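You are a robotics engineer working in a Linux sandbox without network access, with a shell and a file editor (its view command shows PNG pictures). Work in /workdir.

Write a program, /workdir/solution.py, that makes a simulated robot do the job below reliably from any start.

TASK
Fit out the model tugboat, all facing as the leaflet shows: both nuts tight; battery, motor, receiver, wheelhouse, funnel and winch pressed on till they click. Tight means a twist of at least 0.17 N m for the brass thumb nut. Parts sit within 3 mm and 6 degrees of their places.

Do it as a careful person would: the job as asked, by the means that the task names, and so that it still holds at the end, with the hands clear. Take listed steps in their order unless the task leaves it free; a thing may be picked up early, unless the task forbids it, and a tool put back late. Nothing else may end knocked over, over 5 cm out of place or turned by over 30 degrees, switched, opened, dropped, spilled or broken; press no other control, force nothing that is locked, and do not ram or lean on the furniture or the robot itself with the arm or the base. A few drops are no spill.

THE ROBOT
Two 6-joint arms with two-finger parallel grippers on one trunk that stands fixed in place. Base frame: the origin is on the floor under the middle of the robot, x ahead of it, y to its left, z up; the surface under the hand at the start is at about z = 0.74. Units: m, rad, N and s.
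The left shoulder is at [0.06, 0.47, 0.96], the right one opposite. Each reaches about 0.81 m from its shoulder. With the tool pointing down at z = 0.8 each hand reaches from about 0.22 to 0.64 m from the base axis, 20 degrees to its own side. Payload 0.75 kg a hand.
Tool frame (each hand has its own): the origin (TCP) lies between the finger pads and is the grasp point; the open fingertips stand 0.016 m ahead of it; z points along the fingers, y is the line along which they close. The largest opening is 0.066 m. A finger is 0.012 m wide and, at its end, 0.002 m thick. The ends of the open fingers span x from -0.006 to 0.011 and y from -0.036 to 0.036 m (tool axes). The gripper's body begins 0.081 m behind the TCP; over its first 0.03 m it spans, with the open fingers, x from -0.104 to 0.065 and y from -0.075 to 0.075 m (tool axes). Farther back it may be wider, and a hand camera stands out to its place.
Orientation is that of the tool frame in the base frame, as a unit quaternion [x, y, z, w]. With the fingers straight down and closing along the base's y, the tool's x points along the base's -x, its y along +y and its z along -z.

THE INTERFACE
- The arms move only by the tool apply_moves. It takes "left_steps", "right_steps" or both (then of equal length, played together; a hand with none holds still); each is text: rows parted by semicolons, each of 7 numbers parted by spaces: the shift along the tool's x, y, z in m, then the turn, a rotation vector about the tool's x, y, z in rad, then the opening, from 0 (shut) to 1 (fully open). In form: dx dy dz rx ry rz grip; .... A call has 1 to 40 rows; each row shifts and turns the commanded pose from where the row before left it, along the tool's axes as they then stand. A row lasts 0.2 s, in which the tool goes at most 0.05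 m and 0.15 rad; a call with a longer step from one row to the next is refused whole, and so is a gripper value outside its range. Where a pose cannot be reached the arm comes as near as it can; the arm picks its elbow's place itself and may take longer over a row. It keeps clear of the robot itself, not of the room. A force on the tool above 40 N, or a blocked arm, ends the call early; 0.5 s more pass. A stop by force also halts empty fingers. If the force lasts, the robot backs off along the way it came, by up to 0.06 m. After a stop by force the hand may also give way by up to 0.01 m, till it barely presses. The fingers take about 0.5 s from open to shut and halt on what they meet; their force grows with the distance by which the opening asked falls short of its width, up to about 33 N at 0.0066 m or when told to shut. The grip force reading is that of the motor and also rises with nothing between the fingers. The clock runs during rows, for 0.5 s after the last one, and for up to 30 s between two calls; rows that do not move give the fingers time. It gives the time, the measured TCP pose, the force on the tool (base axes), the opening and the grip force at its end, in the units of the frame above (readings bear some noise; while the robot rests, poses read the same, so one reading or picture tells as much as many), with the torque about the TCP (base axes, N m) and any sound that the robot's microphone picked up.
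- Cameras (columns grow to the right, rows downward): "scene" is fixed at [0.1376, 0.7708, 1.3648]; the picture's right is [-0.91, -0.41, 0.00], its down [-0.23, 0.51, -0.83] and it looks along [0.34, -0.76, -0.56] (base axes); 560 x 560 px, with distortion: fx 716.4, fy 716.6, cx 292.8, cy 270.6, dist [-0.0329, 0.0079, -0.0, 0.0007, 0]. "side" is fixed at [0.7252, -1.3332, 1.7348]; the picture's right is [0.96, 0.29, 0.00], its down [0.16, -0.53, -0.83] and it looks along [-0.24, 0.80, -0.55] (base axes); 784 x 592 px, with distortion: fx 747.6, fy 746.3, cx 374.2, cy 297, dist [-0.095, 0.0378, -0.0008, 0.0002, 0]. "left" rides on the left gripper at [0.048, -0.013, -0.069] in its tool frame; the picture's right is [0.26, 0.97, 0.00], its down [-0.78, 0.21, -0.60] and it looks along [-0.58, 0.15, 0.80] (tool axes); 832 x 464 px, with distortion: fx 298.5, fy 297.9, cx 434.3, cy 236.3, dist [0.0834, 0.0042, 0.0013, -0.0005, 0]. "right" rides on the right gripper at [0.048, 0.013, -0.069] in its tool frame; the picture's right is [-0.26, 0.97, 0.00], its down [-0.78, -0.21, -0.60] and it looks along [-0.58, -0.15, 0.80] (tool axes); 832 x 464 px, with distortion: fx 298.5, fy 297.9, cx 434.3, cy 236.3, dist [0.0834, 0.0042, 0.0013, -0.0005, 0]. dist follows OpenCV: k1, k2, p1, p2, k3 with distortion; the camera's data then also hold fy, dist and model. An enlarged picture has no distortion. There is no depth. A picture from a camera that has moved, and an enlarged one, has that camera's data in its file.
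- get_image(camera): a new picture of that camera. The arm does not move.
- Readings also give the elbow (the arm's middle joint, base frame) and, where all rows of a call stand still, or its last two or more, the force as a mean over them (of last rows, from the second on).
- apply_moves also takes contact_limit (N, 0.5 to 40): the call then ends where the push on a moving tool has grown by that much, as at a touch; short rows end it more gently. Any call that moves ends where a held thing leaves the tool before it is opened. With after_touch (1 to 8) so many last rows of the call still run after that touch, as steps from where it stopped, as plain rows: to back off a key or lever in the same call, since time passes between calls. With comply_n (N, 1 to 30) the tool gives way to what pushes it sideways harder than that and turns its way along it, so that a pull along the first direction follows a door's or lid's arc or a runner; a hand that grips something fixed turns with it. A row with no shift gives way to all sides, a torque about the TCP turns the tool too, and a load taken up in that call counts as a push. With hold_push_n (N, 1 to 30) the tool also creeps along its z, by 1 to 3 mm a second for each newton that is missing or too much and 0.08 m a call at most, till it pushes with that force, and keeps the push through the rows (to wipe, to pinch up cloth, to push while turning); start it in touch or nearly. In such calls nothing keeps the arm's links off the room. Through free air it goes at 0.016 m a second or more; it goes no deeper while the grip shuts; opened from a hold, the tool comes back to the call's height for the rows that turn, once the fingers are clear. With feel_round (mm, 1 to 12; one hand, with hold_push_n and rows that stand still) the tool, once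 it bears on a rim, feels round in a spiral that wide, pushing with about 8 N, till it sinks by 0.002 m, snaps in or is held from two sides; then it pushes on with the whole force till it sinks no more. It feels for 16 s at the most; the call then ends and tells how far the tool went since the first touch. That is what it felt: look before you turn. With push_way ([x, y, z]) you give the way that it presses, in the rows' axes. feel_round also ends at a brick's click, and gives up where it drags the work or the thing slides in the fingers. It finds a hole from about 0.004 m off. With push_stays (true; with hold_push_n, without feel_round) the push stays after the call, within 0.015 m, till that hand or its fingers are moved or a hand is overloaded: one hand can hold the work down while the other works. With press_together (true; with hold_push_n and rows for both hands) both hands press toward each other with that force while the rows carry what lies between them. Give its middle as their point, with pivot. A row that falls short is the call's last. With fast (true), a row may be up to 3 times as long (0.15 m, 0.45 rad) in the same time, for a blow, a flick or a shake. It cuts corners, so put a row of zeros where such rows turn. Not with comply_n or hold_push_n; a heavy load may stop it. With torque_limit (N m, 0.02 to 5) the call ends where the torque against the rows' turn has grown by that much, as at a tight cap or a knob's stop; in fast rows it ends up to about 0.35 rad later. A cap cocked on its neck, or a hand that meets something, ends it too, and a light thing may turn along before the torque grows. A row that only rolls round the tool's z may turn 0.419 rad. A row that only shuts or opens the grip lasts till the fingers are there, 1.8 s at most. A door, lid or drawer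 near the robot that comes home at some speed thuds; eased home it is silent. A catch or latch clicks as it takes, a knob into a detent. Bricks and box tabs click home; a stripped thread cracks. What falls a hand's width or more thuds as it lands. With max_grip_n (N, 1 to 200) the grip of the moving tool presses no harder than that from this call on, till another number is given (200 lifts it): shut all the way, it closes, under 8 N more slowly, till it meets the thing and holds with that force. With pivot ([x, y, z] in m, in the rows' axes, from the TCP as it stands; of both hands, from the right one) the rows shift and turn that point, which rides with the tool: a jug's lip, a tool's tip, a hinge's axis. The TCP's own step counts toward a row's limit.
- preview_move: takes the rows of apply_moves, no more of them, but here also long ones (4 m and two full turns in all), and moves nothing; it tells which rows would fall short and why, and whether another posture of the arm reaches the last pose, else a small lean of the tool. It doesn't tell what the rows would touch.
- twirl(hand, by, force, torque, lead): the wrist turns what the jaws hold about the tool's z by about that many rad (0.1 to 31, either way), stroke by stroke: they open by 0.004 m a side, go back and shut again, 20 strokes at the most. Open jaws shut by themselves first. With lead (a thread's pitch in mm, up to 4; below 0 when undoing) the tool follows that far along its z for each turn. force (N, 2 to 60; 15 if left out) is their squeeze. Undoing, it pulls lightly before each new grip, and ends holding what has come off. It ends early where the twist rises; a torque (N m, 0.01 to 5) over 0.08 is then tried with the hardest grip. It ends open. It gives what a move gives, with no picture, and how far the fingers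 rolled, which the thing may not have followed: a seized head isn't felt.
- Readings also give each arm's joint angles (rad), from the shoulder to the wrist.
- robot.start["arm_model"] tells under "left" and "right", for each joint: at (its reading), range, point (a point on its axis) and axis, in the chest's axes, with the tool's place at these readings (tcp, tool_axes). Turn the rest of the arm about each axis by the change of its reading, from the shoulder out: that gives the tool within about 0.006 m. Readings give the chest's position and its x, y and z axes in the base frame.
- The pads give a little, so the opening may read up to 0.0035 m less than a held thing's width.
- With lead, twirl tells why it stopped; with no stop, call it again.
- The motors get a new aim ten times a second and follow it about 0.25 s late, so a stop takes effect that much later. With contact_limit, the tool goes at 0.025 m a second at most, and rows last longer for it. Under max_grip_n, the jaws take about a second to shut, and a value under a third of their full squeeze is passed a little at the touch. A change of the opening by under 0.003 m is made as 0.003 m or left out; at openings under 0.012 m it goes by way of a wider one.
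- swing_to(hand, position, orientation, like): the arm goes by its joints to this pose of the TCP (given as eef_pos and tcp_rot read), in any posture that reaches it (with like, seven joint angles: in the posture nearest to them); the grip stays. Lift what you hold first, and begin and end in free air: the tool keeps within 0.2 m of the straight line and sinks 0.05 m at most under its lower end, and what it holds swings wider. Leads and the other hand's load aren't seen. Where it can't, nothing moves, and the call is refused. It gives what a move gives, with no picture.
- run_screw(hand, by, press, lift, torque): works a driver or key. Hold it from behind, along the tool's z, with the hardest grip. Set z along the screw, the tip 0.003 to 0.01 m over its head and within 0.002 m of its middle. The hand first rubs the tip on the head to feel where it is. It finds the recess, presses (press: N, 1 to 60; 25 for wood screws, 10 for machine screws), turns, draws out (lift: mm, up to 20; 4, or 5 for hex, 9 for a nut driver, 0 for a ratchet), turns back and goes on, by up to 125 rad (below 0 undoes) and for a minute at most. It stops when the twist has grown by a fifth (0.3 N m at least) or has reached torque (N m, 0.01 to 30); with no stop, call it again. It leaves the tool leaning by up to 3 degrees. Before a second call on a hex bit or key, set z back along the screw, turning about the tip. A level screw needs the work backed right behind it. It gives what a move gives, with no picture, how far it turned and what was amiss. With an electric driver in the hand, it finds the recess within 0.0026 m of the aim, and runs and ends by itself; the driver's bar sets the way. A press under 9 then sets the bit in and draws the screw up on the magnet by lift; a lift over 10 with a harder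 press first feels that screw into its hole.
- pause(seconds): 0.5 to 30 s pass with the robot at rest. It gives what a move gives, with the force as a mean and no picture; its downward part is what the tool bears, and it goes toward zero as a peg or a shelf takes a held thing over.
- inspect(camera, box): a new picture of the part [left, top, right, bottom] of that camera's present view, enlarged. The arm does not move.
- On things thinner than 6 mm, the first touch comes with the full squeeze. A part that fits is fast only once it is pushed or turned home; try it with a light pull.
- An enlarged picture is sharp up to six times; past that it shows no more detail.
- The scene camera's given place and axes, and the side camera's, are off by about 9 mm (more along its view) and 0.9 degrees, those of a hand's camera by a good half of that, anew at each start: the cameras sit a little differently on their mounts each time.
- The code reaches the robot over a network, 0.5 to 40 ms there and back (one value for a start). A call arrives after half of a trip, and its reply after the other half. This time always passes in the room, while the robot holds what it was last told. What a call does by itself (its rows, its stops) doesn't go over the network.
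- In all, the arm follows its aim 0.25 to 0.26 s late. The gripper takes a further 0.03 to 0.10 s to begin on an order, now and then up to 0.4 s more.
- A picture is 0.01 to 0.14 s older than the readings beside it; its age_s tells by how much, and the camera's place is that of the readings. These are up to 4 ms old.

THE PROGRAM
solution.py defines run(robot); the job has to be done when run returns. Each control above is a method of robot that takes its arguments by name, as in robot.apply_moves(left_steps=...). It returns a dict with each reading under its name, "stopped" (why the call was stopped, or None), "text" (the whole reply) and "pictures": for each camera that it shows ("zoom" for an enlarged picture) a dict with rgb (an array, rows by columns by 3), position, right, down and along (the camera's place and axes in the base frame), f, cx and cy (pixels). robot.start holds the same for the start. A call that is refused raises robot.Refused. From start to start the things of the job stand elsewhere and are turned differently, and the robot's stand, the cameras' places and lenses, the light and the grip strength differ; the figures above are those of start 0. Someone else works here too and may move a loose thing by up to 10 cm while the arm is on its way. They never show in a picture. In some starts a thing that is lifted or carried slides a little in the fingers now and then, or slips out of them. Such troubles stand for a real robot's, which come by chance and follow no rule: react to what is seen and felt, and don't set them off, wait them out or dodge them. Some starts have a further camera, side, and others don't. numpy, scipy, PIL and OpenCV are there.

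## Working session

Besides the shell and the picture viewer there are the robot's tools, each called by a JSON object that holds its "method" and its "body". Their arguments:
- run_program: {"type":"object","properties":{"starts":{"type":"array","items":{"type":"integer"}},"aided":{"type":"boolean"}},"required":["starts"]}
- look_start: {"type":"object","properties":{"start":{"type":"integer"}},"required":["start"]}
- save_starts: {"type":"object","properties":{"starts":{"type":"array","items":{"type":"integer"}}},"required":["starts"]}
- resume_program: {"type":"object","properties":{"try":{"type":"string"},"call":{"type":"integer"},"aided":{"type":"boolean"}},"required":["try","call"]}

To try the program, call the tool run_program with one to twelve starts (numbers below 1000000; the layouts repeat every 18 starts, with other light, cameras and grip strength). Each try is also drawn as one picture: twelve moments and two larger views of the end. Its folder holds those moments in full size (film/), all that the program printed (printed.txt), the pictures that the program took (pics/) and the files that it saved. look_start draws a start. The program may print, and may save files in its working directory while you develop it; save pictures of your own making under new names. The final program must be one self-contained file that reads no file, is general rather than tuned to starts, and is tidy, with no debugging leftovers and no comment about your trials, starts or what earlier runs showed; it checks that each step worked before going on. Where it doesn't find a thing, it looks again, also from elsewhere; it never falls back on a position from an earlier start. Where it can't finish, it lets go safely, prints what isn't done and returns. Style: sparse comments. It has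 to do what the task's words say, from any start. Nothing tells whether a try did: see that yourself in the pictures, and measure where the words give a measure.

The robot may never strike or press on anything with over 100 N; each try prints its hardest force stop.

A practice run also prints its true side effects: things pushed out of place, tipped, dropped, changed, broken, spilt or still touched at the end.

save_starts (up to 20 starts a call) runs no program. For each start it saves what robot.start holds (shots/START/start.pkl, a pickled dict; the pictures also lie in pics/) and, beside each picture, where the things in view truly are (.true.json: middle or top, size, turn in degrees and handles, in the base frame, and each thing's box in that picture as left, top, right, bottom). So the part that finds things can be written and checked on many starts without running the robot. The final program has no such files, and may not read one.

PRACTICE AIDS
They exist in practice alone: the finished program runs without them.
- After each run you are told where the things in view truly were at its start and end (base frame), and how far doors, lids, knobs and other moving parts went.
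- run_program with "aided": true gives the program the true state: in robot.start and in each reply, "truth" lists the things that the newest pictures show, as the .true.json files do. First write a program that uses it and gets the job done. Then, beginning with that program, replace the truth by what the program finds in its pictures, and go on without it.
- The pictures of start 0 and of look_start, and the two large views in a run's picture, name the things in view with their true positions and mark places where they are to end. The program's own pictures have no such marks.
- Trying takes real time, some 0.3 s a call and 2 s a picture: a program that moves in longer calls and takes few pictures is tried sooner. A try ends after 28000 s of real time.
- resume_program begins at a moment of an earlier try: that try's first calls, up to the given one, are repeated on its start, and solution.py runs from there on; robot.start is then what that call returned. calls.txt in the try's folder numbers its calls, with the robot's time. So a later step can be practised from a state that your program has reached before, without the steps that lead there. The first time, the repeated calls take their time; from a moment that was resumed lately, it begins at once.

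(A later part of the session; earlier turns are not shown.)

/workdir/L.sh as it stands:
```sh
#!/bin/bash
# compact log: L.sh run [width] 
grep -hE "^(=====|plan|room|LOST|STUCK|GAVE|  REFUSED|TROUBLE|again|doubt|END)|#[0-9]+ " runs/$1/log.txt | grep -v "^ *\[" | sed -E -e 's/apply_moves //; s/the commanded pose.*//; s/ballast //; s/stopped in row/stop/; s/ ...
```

```bash
cd /workdir && cat src/h_arm.py src/k_scene.py
```

```text
# ---------------------------------------------------------------- an arm

FULL_OPEN = 0.066
TRAVEL = TABLE + 0.22


class Trouble(Exception):
    pass


class Lost(Trouble):
    def __init__(self, thing):
        super().__init__(f'the {thing.kind.name} is not where it was')
        self.thing = thing


def upright(p, yaw=0.0, pitch=0.0):
    """A tool pose with the fingers down; at yaw 0 the camera is on the robot's side and pitch > 0 lifts it."""
    return pose(rot(UP * yaw) @ np.diag([-1.0, 1, -1]) @ rot([0, pitch, 0]), p)


def plumb(T, p):
    """The tool pose at p with the fingers straight down that is turned most like T."""
    return pose(turn_onto(T[:3, 2], -UP) @ T[:3, :3], p)


def raised(T, dz):
    return shift(0, 0, dz) @ T


def line(A, B, step=0.04, turn=0.12):
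    d = gap(A, B)
    n = int(max(norm(d[:3]) / step, norm(d[3:]) / turn)) + 1
    return [nudge(A, d * (i + 1) / n) for i in range(n)]


class Arm:
    """Poses are true ones, except for read (what the motors tell) and aim (what they were told).
    After a push or a stop the aim is adrift: known only roughly."""

    held, snapped, jolted = None, False, False

    def __init__(self, robot, side):
        self.robot, self.side = robot, side
        self.chain = Chain(robot.start['arm_model'][side], robot.start['chest position'])
        self.note(robot.start)
        self.calibration = Calibration(self.chain, inv(self.read) @ View(robot.start['pictures'][side]).given)
        self.aim, self.adrift, self.opening = self.read, True, self.width
        self.swing(raised(self.read, 0.01))

    def note(self, reply):
        self.reply = reply
        self.snapped |= 'snap' in reply['text']
        self.jolted |= 'passed its limit' in str(reply['stopped'])
        self.halted = bool(reply['stopped']) or 'out of reach' in reply['text']
        self.read = pose(Rotation.from_quat(reply[self.side + '_tcp_rot']).as_matrix(), reply[self.side + '_eef_pos'])
        self.q = self.chain.angles(self.read)
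        self.width = reply[self.side + '_width']
        self.force = np.array(reply.get(self.side + '_mean force', reply[self.side + '_force']))

    @property
    def T(self):
        return self.calibration.tool(self.q)

    def reading_for(self, T):
        return self.chain.tool(self.calibration.reading_for(self.chain.within(T)))

    def aim_for(self, T):
        """The aim that brings the sinking hand to T."""
        read = self.reading_for(T)
        out = read[:2, 3] - self.chain.shoulder[:2]
        return self.chain.within(shift(*(out * 0.004), 0.012 * norm(out)) @ read)

    def swing(self, aim):
        with contextlib.suppress(self.robot.Refused):
            self.note(self.robot.swing_to(hand=self.side, position=aim[:3, 3].tolist(), like=self.chain.posture(aim),
                                          orientation=Rotation.from_matrix(aim[:3, :3]).as_quat().tolist()))
            self.aim, self.adrift = aim, False
        self.check_hold()

    def play(self, aims=(), rest=2, **options):
        """Leads the aim through poses; False if the robot stopped on the way."""
        rows = []
        for aim in aims:
            for T in line(self.aim, aim, 0.048, 0.145):
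                rows.append(np.round(gap(self.aim, T), 6))
                self.aim = nudge(self.aim, rows[-1])
        rows += [np.zeros(6)] * rest
        grip = min(self.opening / FULL_OPEN, 1)
        for i in range(0, len(rows), 40):
            text = ';'.join(' '.join(f'{v:.6f}' for v in (*row, grip)) for row in rows[i:i + 40])
            self.note(self.robot.apply_moves(**{self.side + '_steps': text}, **options))
            if self.halted:
                self.aim, self.adrift = self.read, True
                break
        self.check_hold()
        return not self.halted

    def check_hold(self):
        thing = self.held
        if thing:
            thing.T = self.T @ self.grip
            if self.width < self.grasp.width - 5 * MM or 'left the tool' in str(self.reply['stopped']):
                self.held, thing.fallen = None, True
                raise Lost(thing)

    def travel(self, T, heights=lambda way: TRAVEL, pace=0.04):
        """Up, across and down to T; heights tells how high each pose of the way across has to be."""
        for _ in range(3):
            start = self.T
            turn = np.abs(self.chain.angles(start) - self.chain.angles(T)).max() + norm(start[:3, 2] - T[:3, 2])
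            count = int(max(norm(start[:2, 3] - T[:2, 3]) / pace, turn / 0.13)) + 2
            way = self.chain.between(start, T, np.linspace(0, 1, count))
            way[:, 2, 3] = np.maximum(way[:, 2, 3], heights(way))
            if self.adrift:
                self.play(self.chain.within(np.array(line(self.aim, raised(self.aim, way[0, 2, 3] - start[2, 3]), pace))))
                self.swing(self.chain.within(raised(self.read, 0.015)))
            near = raised(T, min(way[-1, 2, 3] - T[2, 3], 0.06))
            poses = [X for A, B in itertools.pairwise([self.T, *way]) for X in line(A, B, pace * 1.2, 0.14)]
            if self.play([self.aim_for(X) for X in poses + line(way[-1], near, 0.022) + line(near, T, 0.013)]):
                return
            if self.reply['stopped']:
                break
        raise Trouble('the hand is held up on its way')

    def descend(self, T):
        self.play(line(self.aim, self.aim_for(T), 0.015))

    def step(self, T, drop, point):
        """Sinks by drop while a point of the hand moves over its place at T. The sticky elbow is spared."""
        now = self.T
        error = gap(now @ point, raised(T, apply(now, point[:3, 3])[2] - apply(T, point[:3, 3])[2]) @ point)
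        J = adjoint(inv(point)) @ self.chain.slopes(self.q + self.calibration.x[:6])
        weight = np.linalg.inv(spread(0.4, 0.4, 0.4, 0.6, 0.6, 0.3))
        turn = np.linalg.solve(J.T @ weight @ J + np.diag([0, 0, 0.01 ** -2, 0, 0, 0]), J.T @ weight @ error)
        aim = raised(self.chain.tool(self.chain.angles(self.aim) + 0.8 * turn), -drop)
        return self.play(line(self.aim, self.chain.within(aim), 0.008))

    def lower(self, T, point, tolerance, clear=0.0):
        """Brings the hand down to T in shrinking steps, or till it is held up.
        It stays clear above T while it is far off to the side."""
        owed = 0
        for count in range(12):
            error = (self.T @ point - T @ point)[:3, 3]
            off = max(norm(error[:2]), abs(gap(T, self.T)[5]) * 0.03)
            log('   lower', np.round(error / MM, 1), np.round(gap(T, self.T)[3:] / DEG, 1), round(owed / MM, 1), self.force[2])
            held_up = owed > 24 * MM or owed > 2 * MM and self.force[2] > 7
            if held_up or error[2] < 1.2 * MM and (off < tolerance or count > 7):
                break
            drop = max(error[2], 0) * (0.55 if error[2] > 4 * MM else 0.9)
            if off > 2.5 * tolerance and count < 5:
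                drop = np.clip(0.6 * (error[2] - clear), 0, drop)
            before = self.read[2, 3]
            if not self.step(T, drop, point):
                raise Trouble('the hand met something on its way down')
            owed = 0 if before - self.read[2, 3] > 1.5 * MM else owed + drop

    def unstick(self):
        """The aim at which the shoulder, having last sunk, is about to rise."""
        out = norm(self.read[:2, 3] - self.chain.shoulder[:2])
        return self.chain.tool(self.chain.angles(self.aim) - [0, 0.045 * out, 0.006, 0, 0, 0])

    def rise(self, height, speed=0.012):
        start = self.unstick()
        way = np.array([start, *line(start, raised(start, height), speed)])
        return self.play(self.chain.within(way))

    def push(self, force, aims=(), rest=2, **options):
        """Bears straight down."""
        self.play(aims, rest, hold_push_n=force, push_way=np.round(-self.T[2, :3], 4).tolist(), **options)
        self.aim, self.adrift = self.read, True

    def roll(self, angle, **options):
        return self.play([self.aim @ flat((0, 0, 0), angle * share / 3) for share in (1, 2, 3)], **options)

    def open(self, opening, **options):
        self.opening = min(opening, FULL_OPEN)
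        self.play(rest=3, **options)

    def picture(self, box=None):
        if box is None:
            view = View(self.robot.get_image(camera=self.side)['pictures'][self.side])
        else:
            view = View(self.robot.inspect(camera=self.side, box=[int(v) for v in box])['pictures']['zoom'])
        view.arm, view.width, view.q = self, self.width, self.q
        return view



# ---------------------------------------------------------------- what is known of the table

SURVEY = ((0.28, 0.1, 1.0, 0, 15), (0.3, 0.12, 0.98, -70, 10), (0.3, 0.0, 1.0, 0, 0), (0.42, 0.1, 1.0, -60, 10),
          (0.45, 0.1, 0.98, 60, 0), (0.5, 0.15, 1.0, 0, 20), (0.52, 0.2, 0.98, -90, 0), (0.52, 0.3, 1.0, 0, 15),
          (0.4, 0.3, 1.0, 0, 20), (0.3, 0.3, 1.0, 0, 10))
STILL = spread(1, 1, 1, 0.1, 0.1, 0.3)
LYING = spread(2.5, 2.5, 0.5, 0.3, 0.3, 4)
PERCHED = spread(3, 3, 4, 10, 10, 6)


class Scene:
    busy = attempt = None

    def __init__(self, robot):
        self.robot = robot
        self.arms = [Arm(robot, side) for side in ('left', 'right')]
        self.sightings, self.things = [], []

    def others(self, thing=None):
        return [other for other in self.things if other is not thing and not other.lost]

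    def park(self, arm):
        arm.travel(upright((0.27, np.sign(arm.chain.shoulder[1]) * 0.5, 1.02)))

    def use(self, arm):
        if arm is not self.busy:
            self.park(self.arms[arm is self.arms[0]])
            self.busy = arm

    def learn(self, view, place, found):
        self.sightings.append(Sighting(view.arm.calibration, view.q, place, found))
        adjust([arm.calibration for arm in self.arms], self.sightings)

    def survey(self):
        views = []
        for arm in self.arms:
            self.use(arm)
            side = np.sign(arm.chain.shoulder[1])
            for x, y, z, yaw, pitch in SURVEY:
                arm.travel(upright((x, side * y, z), side * yaw * DEG, pitch * DEG))
                views.append(arm.picture())
        return views

    def search(self, kind, pattern, views, height, foot=0.0):
        best = None
        for T in match(pattern, views, height, foot, keep=4):
            view = max(views, key=lambda v: visible(v, apply(T, kind.model.points[::10]))[1].sum())
            found = settle(kind.model, [view], inv(camera(view)) @ T, doubt(view, T, spread(3, 3, 1, 0.1, 0.1, 2)),
                           own_fingers(view))
            if best is None or found.support > best[0].support:
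                best = found, view, T
        return best

    def confirm(self, kind, place, view):
        found = settle(kind.model, [view], inv(camera(view)) @ place.T, doubt(view, place.T, STILL), own_fingers(view))
        if found.support > 0.35 and found.count > 40:
            self.learn(view, place, found)

    def calibrate(self, views):
        """Finds the deck and the hull, and from them where the hands and their cameras truly are."""
        P, deck = plan_grid(0.01), None

        def green(view):
            tone, weight = flatten(view, P)
            return weight.any() and ((greenness(tone, weight) > 0.5) * weight).sum()

        for arm in self.arms:
            own = sorted((v for v in views if v.arm is arm), key=green, reverse=True)
            self.learn(own[0], None, find_fingers(own))
            found, view, T = self.search(DECK, DECK_PATTERN, own[:1], PLATE_Z * MM)
            deck = deck or Place(T)
            self.learn(view, deck, found)
            for view in own[1:]:
                self.confirm(DECK, deck, view)
        found, best, T = self.search(HULL, HULL_PATTERN, views, RIM_Z * MM)
        hull = Place(T)
        self.learn(best, hull, found)
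        for view in views:
            if view is not best:
                self.confirm(HULL, hull, view)
        self.hull, self.deck = Thing(HULL, hull.T), Thing(DECK, deck.T)
        self.hull.seat = np.eye(4)
        self.things += [self.hull, self.deck]

    def look_at(self, spot, earlier=(), enlarged=False):
        """A steep, clear view of a spot, from elsewhere than the earlier ones."""
        options = []
        for arm in self.arms:
            mount = arm.calibration.mount
            for yaw, pitch in itertools.product(range(0, 360, 20), range(-50, 21, 10)):
                T = upright((0, 0, 0), yaw * DEG, pitch * DEG)
                eye, sight = apply(T, mount[:3, 3]), T[:3, :3] @ mount[:3, :3] @ (0, -0.2, 1)
                T[:3, 3] = spot - eye + sight * (TRAVEL + eye[2] - spot[2]) / sight[2]
                eye += T[:3, 3]
                if arm.chain.allows(T):
                    back = inv(self.hull.T)
                    hidden = np.isfinite(HULL.model.entry(apply(back, eye), apply(back, spot[None]), 0.02)[0][0])
                    used = sum(np.exp(-norm(camera(view)[:3, 3] - eye) / 0.06) for view in earlier)
                    options.append((-sight[2] / norm(sight) - 0.3 * hidden - 0.3 * used + 0.03 * (arm is self.busy), arm, T))
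        if not options:
            raise Trouble('a place is out of sight')
        _, arm, T = max(options, key=lambda o: o[0])
        self.use(arm)
        arm.opening = FULL_OPEN
        arm.travel(T)
        view = arm.picture()
        if enlarged:
            middle = np.clip(visible(view, spot[None])[0][0], view.size / 6, view.size * 5 / 6)
            view = arm.picture([*(middle - view.size / 6), *(middle + view.size / 6)])
        view.spot = spot
        find_ground(view, self.others())
        return view

    def look_behind_hull(self, views):
        spots = [p for p in apply(self.hull.T, level(inset(OUTLINE, -45), 5) * MM) if p[0] > self.hull.T[0, 3] + 0.07]
        for _ in range(3):
            seen = sum(worth(view, np.array(spots), self.things)[1] for view in views)
            if seen.min() < 1.5:
                views.append(self.look_at(spots[seen.argmin()], views))

    def find_parts(self, views):
        """Finds every small part; doubtful ones get a closer look."""
        for view in views:
            find_ground(view, self.things)
        self.look_behind_hull(views)
        table = Table(views, self.things)
        found = recognise(views, table.spots, table, self.things)
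        for _ in range(6):
            doubts = [rival for kind in SMALL for rival in self.doubtful(kind, len(kind.seats), found, views[len(SURVEY) * 2:])]
            if not doubts:
                break
            spot = doubts[0][:3, 3]
            log('doubt', np.round(spot, 3))
            views.append(self.look_at(spot, views))
            found = [f for f in found if norm(f[2][:3, 3] - spot) > 0.04]
            found += recognise(views, table.spots[norm(table.spots - spot) < 0.03], table, self.things)
            found.sort(key=lambda f: -f[0])
        log('found', ' '.join(f'{kind.name[:3]}{score * 100:.0f}' for score, kind, _ in found))
        for kind in SMALL:
            self.things += [Thing(kind, T) for _, other, T in found if other is kind][:len(kind.seats)]
        self.table = Table(views, self.things)
        for kind in SMALL:
            for _ in range(len(kind.seats) - sum(thing.kind is kind for thing in self.things)):
                self.things.append(Thing(kind, shift(0.12, 0, 0) @ self.hull.T))
                self.things[-1].lost = True

    @staticmethod
    def doubtful(kind, count, found, looks):
        """Poses of the last part of a kind and of its rival, if it is close and they have had no look yet."""
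        pair = [f for f in found if f[1] is kind][count - 1:count + 1]
        if len(pair) < 2 or pair[0][0] > pair[1][0] + 0.07:
            return []
        return [T for _, _, T in pair if all(norm(look.spot - T[:3, 3]) > 0.03 for look in looks)]

    def in_sight(self, view, thing, T=None):
        """All that may hide a thing from the view, in the camera's axes."""
        back, spot = inv(camera(view)), (thing.T if T is None else T)[:2, 3]
        near = [other for other in self.others(thing) if norm(other.T[:2, 3] - spot) < other.kind.radius + thing.kind.radius + 0.13]
        return [(other.model, back @ other.T) for other in near] + own_fingers(view)

    def locate(self, view, thing, cov):
        found = settle(thing.model, [view], inv(camera(view)) @ thing.T, doubt(view, thing.T, cov), self.in_sight(view, thing))
        log('locate', thing.kind.name, round(found.support, 2), found.count, fm(gap(thing.T, camera(view) @ found.T)))
        return found

    def ground(self, P, thing):
        """The points P, moved up or down to the table, the deck or the boat."""
        P, eye = level(P[:, :2], TABLE), P.mean(0) + UP * 100
        under = [other for other in self.others(thing) if other.kind is DECK or other.seat is not None]
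        share = np.min([np.ones(len(P))] + [o.model.entry(apply(inv(o.T), eye), apply(inv(o.T), P))[0] for o in under], 0)
        return P + (1 - share[:, None]) * (eye - P)

    def seek(self, thing, views, spots, count):
        """The likeliest pose of a small part near the spots, and how well it shows."""
        kind, others, results = thing.kind, self.others(thing), [(0.0, thing.T)]
        rests = [k for k in range(len(kind.rests)) if (kind, k) != (BAR, ON_SIDE)] if thing.fallen else [thing.rest]
        guesses = guess_poses(kind, rests, views, self.ground(spots, thing), others, count)
        if not thing.lost:
            guesses.append(thing.settled())
        for rest, T in guesses:
            model, scores = kind.resting[rest], []
            for view in sorted(views, key=lambda view: worth(view, apply(T, model.points), others)[1].mean())[-2:]:
                around, cov = self.in_sight(view, thing, T), LYING if T[2, 3] < TABLE + 4 * MM else PERCHED
                found = settle(model, [view], inv(camera(view)) @ T, doubt(view, T, cov), around)
                scores.append(found.support / 2 + resemblance(view, model, found.T, kind.size + 7 * MM, around))
            T = camera(view) @ found.T @ kind.rests[rest]
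            known = not thing.lost and kind.unlike(T, thing.T) < 1
            doubts = sum(norm(spot - apply(T, kind.middle)) < 0.025 for spot in thing.missed)
            results.append((np.mean(scores) - 0.1 * doubts + 0.02 * (rest == 0) + 0.06 * known, T))
        log('seek', kind.name, ' '.join('%.2f/%.0f' % (s, np.arccos(min(T[2, 2], 1)) / DEG) for s, T in sorted(results, key=lambda r: -r[0])[:5]))
        return max(results, key=lambda result: result[0])
```

```bash
cd /workdir && awk '/===== deck/,0' runs/042_start22/log.txt | grep -v "   lower" | cut -c1-200 | head -120; sed -n 345,375p runs/042_start20/calls.txt | tr '\n' ';'; ls runs/042_start20/pics | tail -n 75 | head -20
```

```text
===== deck call 341 t 1318
plan deck left w 44 tilt 0 skew 0 cost 0.0 0.0
locate hull 0.72 597 [ 0.7  -0.58  0.41  0.04 -0.32  0.18]
locate deck 0.86 631 [ 0.13 -0.47  1.05  0.   -0.3  -0.02]
shut 0.0434 0.044 [-1.08  0.48  1.42 -0.11 -0.24 -0.01]
held deck 0.65 833 [-0.22 -0.02 -0.14  0.26 -0.17  0.  ] slid 0.64 835 [-0.21 -0.02 -0.15  0.27 -0.17 -0.  ]
onward 0.0 inf 0.05
held deck 0.78 828 [-0.23  0.   -0.25  0.24 -0.13 -0.04] slid 0.78 822 [-0.23  0.   -0.26  0.24 -0.13 -0.04]
== checkpoint over_357 call 357
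at [-0.3   0.36 17.05 -0.31  0.27 -0.05] [ 0.11  0.11 -0.39]
at [-0.39  0.28  7.66 -0.3   0.27 -0.03] [ 0.25 -0.41  0.09]
  #362 apply_moves {'hold_push_n': 5, 'feel_round': 4} | the left tool went since the first touch: [-0.0033, 0.0024, -0.0004]
at [-1.76 -2.43  0.52 -0.47 -0.2   0.41] [-0.89  0.16  4.95]
pressed 4 [394.3 146.4 844.8] [-0.32  1.48  4.03]
locate deck 0.86 594 [-1.83 -2.3   0.06  0.04  0.17  0.27]
locate deck 0.88 578 [-1.87 -2.32  0.07  0.11  0.17  0.3 ]
TRUE deck [-1.08 -0.91 -0.    0.  ] tilt 0
== checkpoint done_367 call 367
===== thumb nut call 367 t 1386
room [-0.024  0.     0.   ] 0.011 0.025
plan deck left w 44 tilt 0 skew 0 cost 0.0 0.0
locate deck 0.88 612 [-1.95 -2.31  0.96  0.13 -0.16  0.32]
shut 0.0434 0.044 [-0.18  0.18 -0.93 -0.18 -0.15  0.2 ]
   drag [-24.   0.   0.] [-0.76  0.76  2.11]
   drag [-19.5  -1.4  -0.4] [10.45 -6.77  4.4 ]
   drag [-10.6  -4.8  -0.3] [11.2  -4.86  3.66]
   drag [-5.8 -5.1 -0.4] [11.31 -3.    4.5 ]
locate deck 0.54 600 [ -2.48 -15.34   3.72   0.67  -0.82  -7.3 ]
plan thumb nut right w 25 tilt 20 skew 0 cost 0.8 4.8
seek thumb nut 1.24/0 0.00/0
shut 0.0238 0.025 [ 0.81  0.2  -0.63 -0.09  0.26 -0.35]
held thumb nut 0.73 73 [-0.05  0.02 -0.03  0.04  0.16 -0.01] slid 0.83 71 [-0.56 -0.25 -0.1  -1.03  2.23 -0.63]
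onward inf 4.8 0.06
set [-0.7   0.95 -0.17  0.    0.11 -0.05] [ 0.39 -0.46  2.08]
plan thumb nut left w 25 tilt 0 skew 0 cost 0.1 0.2
seek thumb nut 1.33/0 0.00/0
shut 0.0236 0.025 [-0.5   1.24  1.26 -0.38  0.04  0.25]
held thumb nut 0.48 71 [-0.06 -0.28  0.09  0.04  0.01 -0.  ] slid 0.53 73 [ 0.27  0.02  0.74  0.93 -0.06 -0.29]
onward 0.2 inf 0.04
held thumb nut 0.66 71 [-0.14 -0.31  0.09  0.04 -0.09 -0.01] slid 0.73 72 [ 0.45 -0.03  1.02  0.49 -0.51 -0.25]
locate deck 0.42 508 [ 2.07 -4.7   0.01  0.02  0.31 -1.34]
== checkpoint over_431 call 431
at [-0.34  0.1  11.68  0.03 -0.05  0.01] [-1.31  0.65 -0.07]
at [ 1.68 -0.29 10.59 -0.03 -0.41  0.02] [-1.59  0.95  2.61]
  #439 apply_moves {'hold_push_n': 5, 'feel_round': 4} | the left tool went since the first touch: [0.0008, 0.0031, -0.0045] stopped in row 2 (left hand): it sank and bears again, or is held from two 
at [ 1.35  2.58  6.   -0.35  0.11 -0.09] [-2.39  0.92  5.85]
pressed 4 [361.5 272.1 850.5] [-0.79  0.71  5.03]
locate deck 0.5 596 [-0.72  1.64  0.39  0.22  0.21  0.11]
locate thumb nut 0.8 54 [-0.64  1.12 -0.11  0.01  0.03  0.03]
locate thumb nut 0.81 54 [-0.66  0.99 -0.19 -0.57 -0.04 -0.02]
locate deck 0.65 593 [-0.44  0.38  0.74  0.28  0.17  0.07]
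locate thumb nut 0.83 52 [-0.93  0.5   2.11 -0.02 -0.03  0.01]
nut 6.1 width 0.0236 [ 0.1 -0.6 30.5]
locate deck 0.47 627 [ 1.08 -0.11  2.04 -0.16  0.02 -0.16]
locate thumb nut 0.71 74 [-1.92  0.78  0.75  0.01 -0.2   0.  ]
nut 4.7 width 0.0236 [ 1.  -0.2 27.2]
locate deck 0.45 822 [ 0.1  -1.99 -0.45  0.29 -0.07  0.  ]
locate thumb nut 0.74 65 [ 0.29  1.91  1.79 -0.21  0.09  0.06]
nut 5.8 width 0.0238 [ 1.5  0.3 28.9]
locate deck 0.48 624 [ 0.4   0.7   2.12 -0.15 -0.01  0.48]
locate thumb nut 0.69 75 [-1.01  1.1  -1.1  -0.09 -0.13  0.03]
nut 2.9 width 0.0238 [ 1.4 -0.2 25. ]
locate deck 0.63 795 [ 0.13 -3.59 -0.03  0.5  -0.08 -0.02]
locate thumb nut 0.76 66 [ 1.59  2.18 -0.46 -0.26  0.18  0.09]
nut 3.5 width 0.0238 [ 0.6  1.3 28.3]
  #495 apply_moves {'torque_limit': 0.13} | stopped in row 20 (left hand): the torque grew by the amount asked; the commanded pose is now the measured one
locate deck 0.36 527 [-3.4   7.9  -1.21  0.04 -0.11  2.22]
LOST the hull is not where it was
again 0.556046790835006 545
locate deck 0.75 622 [-2.3  -3.24  1.77 -0.36 -0.05 -0.98]
locate thumb nut 0.84 55 [ 0.32  0.68 -2.14 -0.04  0.05  0.02]
nut 1.9 width 0.0238 [-0.3  0.4 26.6]
  #516 apply_moves {'torque_limit': 0.13} | stopped in row 3 (left hand): the torque grew by the amount asked; the commanded pose is now the measured one
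locate deck 0.67 422 [ 0.24 -0.43  1.56 -0.51 -0.16 -0.11]
locate thumb nut 0.75 71 [ 0.56  0.91 -1.52 -0.07 -0.02  0.03]
nut 2.5 width 0.0236 [ 0.2  1.1 27.2]
TIGHT None 0.132
locate deck 0.61 340 [-0.9   1.    0.91  0.06 -0.01  0.09]
locate thumb nut 0.7 73 [ 0.93  0.35 -1.17 -0.05  0.02  0.02]
nut 2.8 width 0.0234 [-0.4  1.3 27.4]
TIGHT None 0.121
locate deck 0.59 424 [-0.23 11.86  2.27  0.16 -0.07  5.2 ]
locate thumb nut 0.67 72 [ 0.85  0.33 -2.29 -0.05  0.04  0.02]
nut 1.7 width 0.0236 [ 0.9  0.9 26.2]
  #531 apply_moves {'torque_limit': 0.25} | stopped in row 3 (left hand): the torque grew by the amount asked; the commanded pose is now the measured one
TIGHT stopped in row 3 (left hand): the torque grew by the amount asked; the commanded pose is now the measured one -0.201
TRUE thumb nut [ 0.39 -0.27  3.   36.  ] tilt 0
== checkpoint done_533 call 533
===== thumb nut call 533 t 1747
plan thumb nut right w 25 tilt 5 skew 0 cost 0.0 1.9
seek thumb nut 1.08/0 0.00/0
shut 0.024 0.025 [ 0.29 -0.51  0.03  0.12 -0.05 -0.31]
held thumb nut 0.49 85 [-0.02 -0.05 -0.07 -0.01  0.05  0.01] slid 0.5 81 [ 0.03 -0.16 -0.4  -0.38  0.63  0.17]
onward 2.0 inf 0.01
held thumb nut 0.48 85 [ 0.03 -0.04  0.03  0.01  0.06 -0.01] slid 0.45 83 [-0.1  -0.08  0.19 -0.32  0.51  0.23]
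locate deck 0.64 718 [  4.5  -11.5    3.72  -0.07  -0.08  -4.97]
== checkpoint over_547 call 547
at [-0.91 -5.36 11.72 -0.56 -2.18  0.62] [2.87 3.82 3.83]
at [-1.26 -5.4  11.51 -0.45 -1.83  0.64] [3.1  3.36 3.57]
  #557 apply_moves {'hold_push_n': 5, 'feel_round': 4} | the right tool went since the first touch: [-0.0002, 0.0041, -0.0005]
at [-5.65 -6.78 10.93 -0.5  -0.92  0.73] [0.07 0.14 5.53]
held thumb nut 0.52 84 [ 0.16 -0.08  0.07 -0.05 -0.16 -0.  ] slid 0.57 82 [ 0.38  0.13  0.38  0.44 -1.8   0.77]
locate deck 0.43 566 [ 3.73  1.07  2.65 -0.05  0.07  1.13]
== checkpoint over_562 call 562
at [ 0.17 -0.33 13.63 -0.49 -1.58 -0.1 ] [ 1.26  2.9  -0.12]
at [-2.43  1.95 13.19 -0.13 -0.69 -0.18] [1.88 3.16 2.46]
  #566 apply_moves {'hold_push_n': 5, 'feel_round': 4} | the right tool went since the first touch: [0.0001, 0.0048, -0.0005]
at [-7.32  1.08 12.76  0.26  0.18  0.4 ] [0.37 0.84 5.79]
held thumb nut 0.53 83 [ 0.19 -0.09  0.08 -0.03 -0.14 -0.01] slid 0.49 82 [ 0.37 -0.01  0.3   0.09 -1.54  1.  ]
locate deck 0.57 586 [ 0.98 -2.07  3.49 -0.05  0.05 -0.1 ]
== checkpoint over_571 call 571
at [ 0.01  0.1  12.07 -0.16 -0.31 -0.01] [4.29 6.56 4.07]
at [ 0.18 -0.17 12.07 -0.16 -0.31 -0.01] [3.68 5.56 3.83]
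  #580 apply_moves {'hold_push_n': 5, 'feel_round': 4} | the right tool went since the first touch: [0.0007, -0.006, 0.0004]
at [ 5.99  1.59 12.54 -0.58 -0.47  0.2 ] [0.05 0.41 5.69]
TROUBLE it does not go in
set [ 0.61  0.1   0.07  0.18  0.05 -0.19] [ 0.14 -0.34  0.95]
plan thumb nut right w 25 tilt 0 skew 0 cost 0.0 1.0
seek thumb nut 1.24/0 0.97/45 0.97/45 0.97/45 0.96/45
shut 0.0236 0.025 [ 0.27 -0.81  0.55  0.07 -0.08 -0.2 ]
345 701.4 s get_image;346 703.1 s apply_moves;347 703.9 s swing_to;348 711.2 s apply_moves;349 711.2 s get_image;350 713.2 s apply_moves;351 714.7 s apply_moves;352 716.0 s apply_moves;353 717.1 s apply_moves;354 718.2 s apply_moves;355 719.6 s apply_moves;356 721.5 s apply_moves;357 723.8 s apply_moves;358 725.3 s apply_moves;359 726.6 s apply_moves;360 727.7 s apply_moves;361 729.0 s apply_moves;362 731.1 s apply_moves;363 731.1 s get_image;364 732.9 s apply_moves;365 733.6 s swing_to;366 738.6 s apply_moves;367 738.6 s get_image;368 744.8 s apply_moves;369 744.8 s get_image;370 755.0 s apply_moves;371 755.9 s apply_moves;372 755.9 s get_image;373 762.2 s apply_moves;374 762.2 s get_image;375 767.1 s apply_moves;485_left.png
487_left.json
487_left.png
489_left.json
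489_left.png
491_left.json
491_left.png
494_right.json
494_right.png
496_right.json
496_right.png
498_right.json
498_right.png
500_right.json
500_right.png
502_right.json
502_right.png
504_right.json
504_right.png
506_right.json
```

```bash
cd /workdir && cat src/f_boat.py src/g_parts.py
```

```text
# ---------------------------------------------------------------- the boat (mm, x toward the stern)

TABLE = 0.74
HALF_OUTLINE = np.array([(-168, 0), (-165.5, 6.3), (-158.3, 16.5), (-146.7, 27.7), (-132.9, 37.4), (-115.5, 45.9),
                         (-98.2, 51.4), (-75.3, 55.1), (-52.3, 56), (86.6, 56), (103, 54.6), (122.2, 48.9),
                         (137.1, 40.1), (148, 29.9), (156.6, 15.4), (159.2, 0)])
OUTLINE = np.vstack([HALF_OUTLINE, HALF_OUTLINE[-2:0:-1] * [1, -1]])
FLOOR_Z, RIM_Z, STUD_X, STUD_TOP, PLATE_Z, ROOF_Z = 38, 82, 125, 96, 3, 21


def inset(outline, d):
    t = np.roll(outline, -1, 0) - outline
    n = t[:, ::-1] * [1, -1] / norm(t)[:, None]
    m = n + np.roll(n, 1, 0)
    return outline + d * m / norm(m)[:, None]


def walls(*rings):
    return [np.vstack([level(ring[[k - 1, k]], z) for ring, z in rings]) for k in range(len(OUTLINE))]


def cradle(x, y, length, width, top, arm):
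    out = []
    for s in (-1, 1):
        out.append(box(x + s * length, x + s * (length + 2.9), y - width - 2.9, y + width + 2.9, FLOOR_Z, top))
        out += [box(x + s * (length - arm), x + s * length, y + r * width, y + r * (width + 2.9), FLOOR_Z, top)
                for r in (-1, 1)]
    return out


def key(x, length, width, foot, top, bevel=0.9):
    return np.vstack([box(x - length, x + length, -width, width, foot, top - bevel),
                      box(x - length + bevel, x + length - bevel, bevel - width, width - bevel, top, top)[::2]])


def peg(x, y, r, foot, top, bevel=0.9, n=24):
    return lathe((x, y, 0), [(r, foot), (r, top - bevel), (r - bevel, top)], n=n)


def hull_model():
    inner = inset(OUTLINE, 3.3)
    floor, bilge = inner * [0.95, 0.92], OUTLINE * [0.95, 0.92]
    under = inset(floor, -1)
    solids = paint(FRAME, *cradle(-37, 0, 28.5, 15.5, 41.8, 14.3), *cradle(95.1, 20, 12, 6.5, 45.7, 6))
    for s in (-1, 1):
        solids += paint(FRAME, *cradle(-28, s * 34, 22.5, 7.5, 42.8, 11.3))
        solids += paint(FLOOR, lathe((s * STUD_X, 0, 0), [(7, FLOOR_Z), (7, RIM_Z)]))
        solids += paint(STEEL, peg(s * STUD_X, 0, 3, RIM_Z, STUD_TOP, 1))
        solids += paint(BRASS, peg(-19, s * 6, 1.9, FLOOR_Z, 45.5, n=12))
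    solids += paint(BLACK, key(-91, 2.85, 8.85, FLOOR_Z, 43.7), key(37, 8.85, 4.85, FLOOR_Z, 43.7))
    solids += paint(BRASS, np.vstack([circle((72.8, 0, 50.1), 2.7, 0, 12), circle((115.4, 0, 38.2), 2.7, 0, 12)]))
    solids += paint(WOOD, box(-133, 128, -58, 58, 0, 9.2))
    blanks = paint(FLOOR, np.vstack([level(under, FLOOR_Z), level(floor, FLOOR_Z - 1)]))
    blanks += paint(HULL_RED, np.vstack([level(bilge, FLOOR_Z - 0.5), level(OUTLINE * [0.85, 0.6], 16)]))
    blanks += paint(BLACK, *walls((OUTLINE, RIM_Z), (inner, RIM_Z), (bilge, FLOOR_Z), (under, FLOOR_Z)))
    blanks += paint(LINING, *walls((inner, RIM_Z - 0.05), (floor, FLOOR_Z), (under, FLOOR_Z)))
    return Model(solids, [level(OUTLINE, RIM_Z), level(inner, RIM_Z), level(floor, FLOOR_Z)], blanks)


def deck_model():
    outer, inner = inset(OUTLINE, -0.4), inset(OUTLINE, 2.6)
    solids = paint(CREAM, box(-75, 69, -22, 22, PLATE_Z - 1, ROOF_Z), key(-51, 9.4, 6.3, ROOF_Z, 29, 0.2),
                   peg(3, 0, 4.3, ROOF_Z, 29, 0.2), key(49.3, 2.6, 7.6, ROOF_Z, 29, 0.2))
    for s in (-1, 1):
        solids += paint(DARK, *[lathe((x, 0, 14.4), [(2.7, s * 21), (2.7, s * 22.4)], 1, 12) for x in range(-58, 53, 22)])
        solids += paint(BLACK, lathe((s * STUD_X, 0, 0), [(3.25, PLATE_Z - 0.2), (3.25, PLATE_Z + 0.02)]))
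    blanks = paint(GREEN, np.vstack([level(outer, 0), level(outer, PLATE_Z)]))
    blanks += paint(BLACK, *walls((outer, PLATE_Z), (inner, PLATE_Z), (outer, 8.8), (inner, 8.8)))
    return Model(solids, [level(outer, 8.8), level(inner, 8.8), level(inner, PLATE_Z), level(outer, 0)], blanks)



# ---------------------------------------------------------------- the parts (mm, z from the foot)

def socket(length, width):
    return box(-length, length, -width, width, -0.02, 1)


def wheelhouse_solids():
    solids = paint(WHITE, box(-19, 19, -19, 19, 0, 32.3), block(-21.6, 21.6, 21.6, 32.3, 35, 1.5))
    solids += paint(FRAME, socket(9.8, 6.7))
    solids += paint(BRASS, roller(39.2, 4.3, -15.7, -6.1, 0.6, 0, 12)) + paint(DOOR, box(18, 19.3, -6.1, 6.1, 1.7, 26.3))
    for c in (-11.5, 0, 11.5):
        solids += paint(DARK, box(-19.3, -18, c - 4.5, c + 4.5, 19.3, 28.6),
                        *(box(c - 4.5, c + 4.5, s * 18, s * 19.3, 19.3, 28.6) for s in (-1, 1)))
    return solids


class Kind:
    """A sort of part. Seats are places in the hull's axes; depth is how far it sinks into one,
    and perch how much of that is left to press or screw once it is set in.
    A grip is (way of closing in degrees, width, the contact's middle, height of the fingertips).
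    A hold, for a part that has tumbled, is (axis of closing, width, the contact's middle).
    Turns are the angles by which it may be turned and look the same."""

    def __init__(self, name, model, seats, depth, grips, holds=(), turns=(0,), clicks=False, perch=0):
        self.name, self.model, self.clicks = name, model, clicks
        self.depth, self.perch = depth * MM, max(perch, clicks) * MM
        self.seats = [shift(*np.multiply(seat, MM)) for seat in seats]
        self.grips, self.holds = grips, holds
        self.turns = np.array([flat((0, 0, 0), turn * DEG) for turn in turns])
        self.round = len(turns) > 2
        self.height = model.high[:, 2].max()
        self.crown = UP * 200 * (1 - model.entry(UP * 200, np.zeros((1, 3)))[0])
        self.radius = norm(model.points[:, :2]).max()
        self.shell = surface(model.points, 10 * MM)
        self.middle = np.average((model.low + model.high) / 2, 0, (model.high - model.low).prod(1))
        self.size = norm(self.shell - self.middle).max()

    def unlike(self, A, B):
        """Above 1 where two poses of the part are plainly not the same."""
        D = inv(A) @ B @ self.turns
        turn = np.arccos(np.clip((np.trace(D, axis1=1, axis2=2).max() - 2) / 2, -1, 1))
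        return max(norm(apply(A, self.middle) - apply(B, self.middle)) / (9 * MM), turn / (20 * DEG))

    def rests(self):
        """The poses that the part can topple into, the upright one first."""
        planes, downs = ConvexHull(self.model.points).equations, [-UP]
        for down in (*np.eye(3), *-np.eye(3)[:2], np.array([0.7, 0, -0.7])):
            for _ in range(12):
                down = planes[(planes[:, :3] @ down / -(planes[:, :3] @ self.middle + planes[:, 3])).argmax(), :3]
            if self.round:
                down = np.array([norm(down[:2]), 0, down[2]])
            alike = self.turns[:, :3, :3] @ down @ np.transpose(downs)
            if (alike if len(self.model.solids) > 1 else abs(alike)).max() < 0.97:
                downs.append(down)
        poses = [pose(turn_onto(down, -UP), UP * (self.model.points @ down).max()) for down in downs[1:]]
        return np.array([np.eye(4)] + [shift(*-apply(T, self.middle)[:2], 0) @ T for T in poses])

    def resting(self):
        return [self.model] + [self.model.moved(T) for T in self.rests[1:]]


HULL = Kind('hull', hull_model(), [], 0, [(90, 5, (x, y, 75), 67) for x in (-22, 18) for y in (-53.6, 53.6)])
ANY_WAY, TOP_Z = range(0, 360, 15), RIM_Z + ROOF_Z
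BAR = Kind('ballast bar', Model(paint(LEAD, box(-22, 22, -7, 7, 0, 16, 1))),
           [(-28, 34, FLOOR_Z), (-28, -34, FLOOR_Z)], 4.8, [(0, 44, (0, 0, 11), 8), (90, 14, (0, 0, 10), 5)],
           [(0, 44, (0, 0, 8)), (1, 14, (0, 0, 8)), (2, 16, (0, 0, 8))], (0, 180))
BATTERY = Kind('battery', Model(paint(YELLOW, block(-28, 28, 15, 0, 28.2, 4))
                                + paint(BLACK, block(12.8, 23.2, 15.15, 10.4, 28.35, 4), *(peg(18, y, 2.2, -0.02, 1, n=12) for y in (-6, 6)))),
               [(-37, 0, FLOOR_Z)], 3.8, [(90, 30, (0, 0, 16), 8), (0, 56, (0, 0, 16), 8)],
               [(0, 56, (0, 0, 14)), (1, 30, (0, 0, 14)), (2, 28, (0, 0, 14))], clicks=True)
MOTOR = Kind('motor', Model(paint(BLACK, box(-17, 17, -13, 13, 0, 11.3), roller(19, 10.3, -21, -17.5, 0.6, 0))
                            + paint(STEEL, roller(19, 12, -18, 18, 3, 0)) + paint(RED, roller(19, 4.05, 18, 31, 0.7, 0, 12))),
             [(37, 0, FLOOR_Z)], 5.7, [(90, 26, (0, 0, 9), 4), (0, 50, (5, 0, 19), 9)],
             [(0, 52, (5, 0, 19)), (1, 26, (0, 0, 9)), (1, 24, (0, 0, 19)), (2, 31, (0, 0, 15.5))], clicks=True)
SERVO = Kind('servo', Model(paint(BLUE, box(-11.5, 11.5, -6, 6, 0, 21.7), peg(5.5, 0, 4.8, 21.7, 27, 0.6))
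                            + paint(WHITE, box(3, 8, -10, 10, 27, 29))),
             [(95.1, 20, FLOOR_Z)], 7.7, [(0, 23, (0, 0, 16), 11), (90, 12, (-6, 0, 15), 10)],
             [(0, 23, (0, 0, 12)), (0, 23, (0, 2, 12)), (0, 23, (0, -2, 12)), (1, 12, (-3, 0, 12)), (2, 22, (-7, 0, 11)), (2, 29, (5, 0, 14.5))])
RECEIVER = Kind('receiver', Model(paint(RED, block(-11, 11, 16, 0, 15.6, 1.5)) + paint(BLACK, box(-5.9, 5.9, -9.9, 9.9, 15, 16))
                                  + paint(DOOR, socket(3.2, 9.2))),
                [(-91, 0, FLOOR_Z)], 5.7, [(90, 32, (0, 0, 9), 4), (0, 22, (0, 0, 9), 4)],
                [(0, 22, (0, 0, 8)), (1, 32, (0, 0, 8)), (2, 16, (0, 0, 8))], (0, 180), True)
DECK = Kind('deck', deck_model(), [(0, 0, RIM_Z)], STUD_TOP - RIM_Z, [(90, 44, (0, 0, 14), 7)])
NUT = Kind('thumb nut', Model(paint(BRASS, lathe((0, 0, 0), [(7, 0), (12.5, 5.5), (12.5, 16)], n=32))
                              + paint(DARK, drum(3.3, -0.02, 16.02))),
           [(x, 0, RIM_Z + PLATE_Z) for x in (-STUD_X, STUD_X)], STUD_TOP - RIM_Z - PLATE_Z,
           [(90, 25, (0, 0, 10), 5)], [(1, 25, (0, 0, 10)), (2, 16, (0, 0, 8))], ANY_WAY, perch=7)
WHEELHOUSE = Kind('wheelhouse', Model(wheelhouse_solids()), [(-51, 0, TOP_Z)], 8,
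                  [(90, 40, (0, 0, 24), 20), (0, 40, (0, 0, 24), 20)],
                  [(0, 40, (0, 0, 18)), (1, 40, (0, 0, 18)), (2, 35, (6, 0, 17.5))], clicks=True)
FUNNEL = Kind('funnel', Model([(drum(13, a, b), colour) for a, b, colour in
                               ((0, 20, ORANGE), (20, 28, WHITE), (28, 34, ORANGE), (34, 42, BLACK))]
                              + paint(DOOR, drum(4.6, -0.02, 1))),
              [(3, 0, TOP_Z)], 8, [(90, 26, (0, 0, 26), 18)], [(1, 26, (0, 0, 21)), (2, 42, (0, 0, 21))], ANY_WAY, True)
WINCH = Kind('winch', Model(paint(BLACK, box(-10, 10, -14, 14, 0, 9.3), *(lathe((0, 0, 16.8), [(9, s * 9.5), (9, s * 11.5)], 1) for s in (-1, 1)))
                            + paint(ROPE, lathe((0, 0, 16.8), [(6, -9.5), (6, 9.5)], 1))),
             [(49.3, 0, TOP_Z)], 8, [(90, 28, (0, 0, 7), 3.5), (0, 20, (0, 0, 7), 3.5)],
             [(0, 20, (0, 0, 8)), (1, 28, (0, 0, 8)), (1, 24, (0, 0, 17)), (2, 24, (0, 0, 12))], (0, 180), True)
KINDS = (BAR, BATTERY, MOTOR, SERVO, RECEIVER, DECK, NUT, WHEELHOUSE, FUNNEL, WINCH)
SMALL = [kind for kind in KINDS if kind is not DECK]
ON_SIDE = np.abs(BAR.rests[:, 2, 1]).argmax()
```

```bash
cd /workdir && ./L.sh 042_start23 70 | cut -c1-2500
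```

```text
 bar 44 t 682 | L 44 t0 c0.0 | room [-0.088 0. 0. ] -0.044 0.011 | L 5 t0 c0.0 | R 14 t-25 s-10 c3.3 | L 44 t10 c1.1 | #122 feel | the L : [-0.0032, 0.0041, -0.0002] | 
 bar 127 t 934 | L 14 t40 s10 c4.2 | L 44 t5 c0.0 | 
 battery 174 t 1038 | L 56 t-30 c1.3 | L 56 t0 c0.0 | #216 p22 snap | 
 motor 219 t 1133 | L 26 t0 c0.0 | #256 p22 snap | 
 servo 259 t 1196 | R 23 t-5 c0.2 | R 23 t-5 c0.2 | R 23 t-5 c0.2 | R 23 t-5 c0.3 | R 23 t-5 c0.3 | R 23 t-5 c0.3 | #379 feel | the R : [-0.0016, -0.0036, -0.0001] | 
 receiver 384 t 1403 | L 32 t-10 c0.3 | #406 feel | the L : [-0.0024, 0.0015, -0.0037] stop 2 (left hand): s | #407 p14 snap | 
 deck 410 t 1474 | L 44 t0 c0.3 | #431 feel | the L : [-0.0031, 0.0017, 0.0013] | 
 thumb nut 436 t 1554 | room [-0.012 0. 0. ] 0.009 0.016 | L 44 t0 c0.0 | R 25 t-5 c0.0 | L 25 t0 c0.8 | #545 tq0.13 | #560 tq0.13 | #570 tq0.25 | 
 thumb nut 572 t 1868 | R 25 t0 c0.5 | #595 feel | the R : [0.008, -0.0086, 0.0001] | #606 feel | the R : [0.0051, -0.0035, 0.0] | LOST the hull | again 0.5755002454535654 522 | STUCK no grasp on the thumb nut leads on | STUCK no grasp on the thumb nut leads on | R 25 t0 c0.4 | #653 feel | the R : [0.0098, -0.0088, 0.0005] | #664 feel | the R : [0.0066, -0.0031, 0.0001] | LOST the hull | again 0.584621212215926 519 | STUCK no grasp on the thumb nut leads on | STUCK no grasp on the thumb nut leads on | R 25 t0 c0.4 | LOST the hull | again 0.5496638224384122 548 | STUCK no grasp on the thumb nut leads on | R 25 t0 c0.3 | #732 feel | the R : [0.0082, -0.007, 0.0001] | #743 feel | the R : [0.0072, -0.0035, 0.0002] | LOST the hull | again 0.5863080967296804 522 | STUCK no grasp on the thumb nut leads on | STUCK no grasp on the thumb nut leads on | R 25 t0 c0.3 | LOST the hull | again 0.5844313201882687 624 |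 STUCK no grasp on the thumb nut leads on | R 25 t0 c0.3 | LOST the hull | again 0.5225105037918215 548 | R 25 t0 c0.3 | LOST the hull | again 0.573391489355867 594 | R 25 t-5 c0.2 | LOST the hull | again 0.5774432635574519 585 | R 25 t0 c0.3 | #906 feel | the R : [-0.0027, 0.0003, 0.0] | #919 feel | the R : [0.0019, -0.0002, -0.0001] | #929 feel | the R : [0.0033, -0.0028, 0.0002] | TROUBLE it does not go in | R 25 t0 c0.3 | LOST the hull | again 0.5862408527583991 481 | STUCK no grasp on the thumb nut leads on | STUCK no grasp on the thumb nut leads on | R 25 t0 c0.3 | #989 feel | the R : [0.0072, -0.0091, 0.0004] | LOST the hull | #995 {} | stop 21 40 N | TROUBLE the hand is held up on its way | LOST the hull | again 0.788573034323515 557 | R 25 t0 c0.3 | #1110 tq0.13 | #1115 tq0.25 | 
 wheelhouse 1117 t 3589 | L 40 t0 c0.0 | #1138 p22 snap | 
 funnel 1141 t 3656 | R 26 t15 c0.2 | #1164 feel | the R : [0.0008, 0.0007, -0.0006] stop 2 (right hand): | L 26 t1 c0.0 | #1208 feel | the L : [-0.0016, 0.0017, -0.0037] stop 2 (left hand): | #1209 p14 snap | 
 winch 1212 t 3874 | R 28 t10 c0.3 | #1233 feel | the R : [-0.0004, -0.0004, -0.005] stop 2 (right hand): | #1236 p27 snap | 
```

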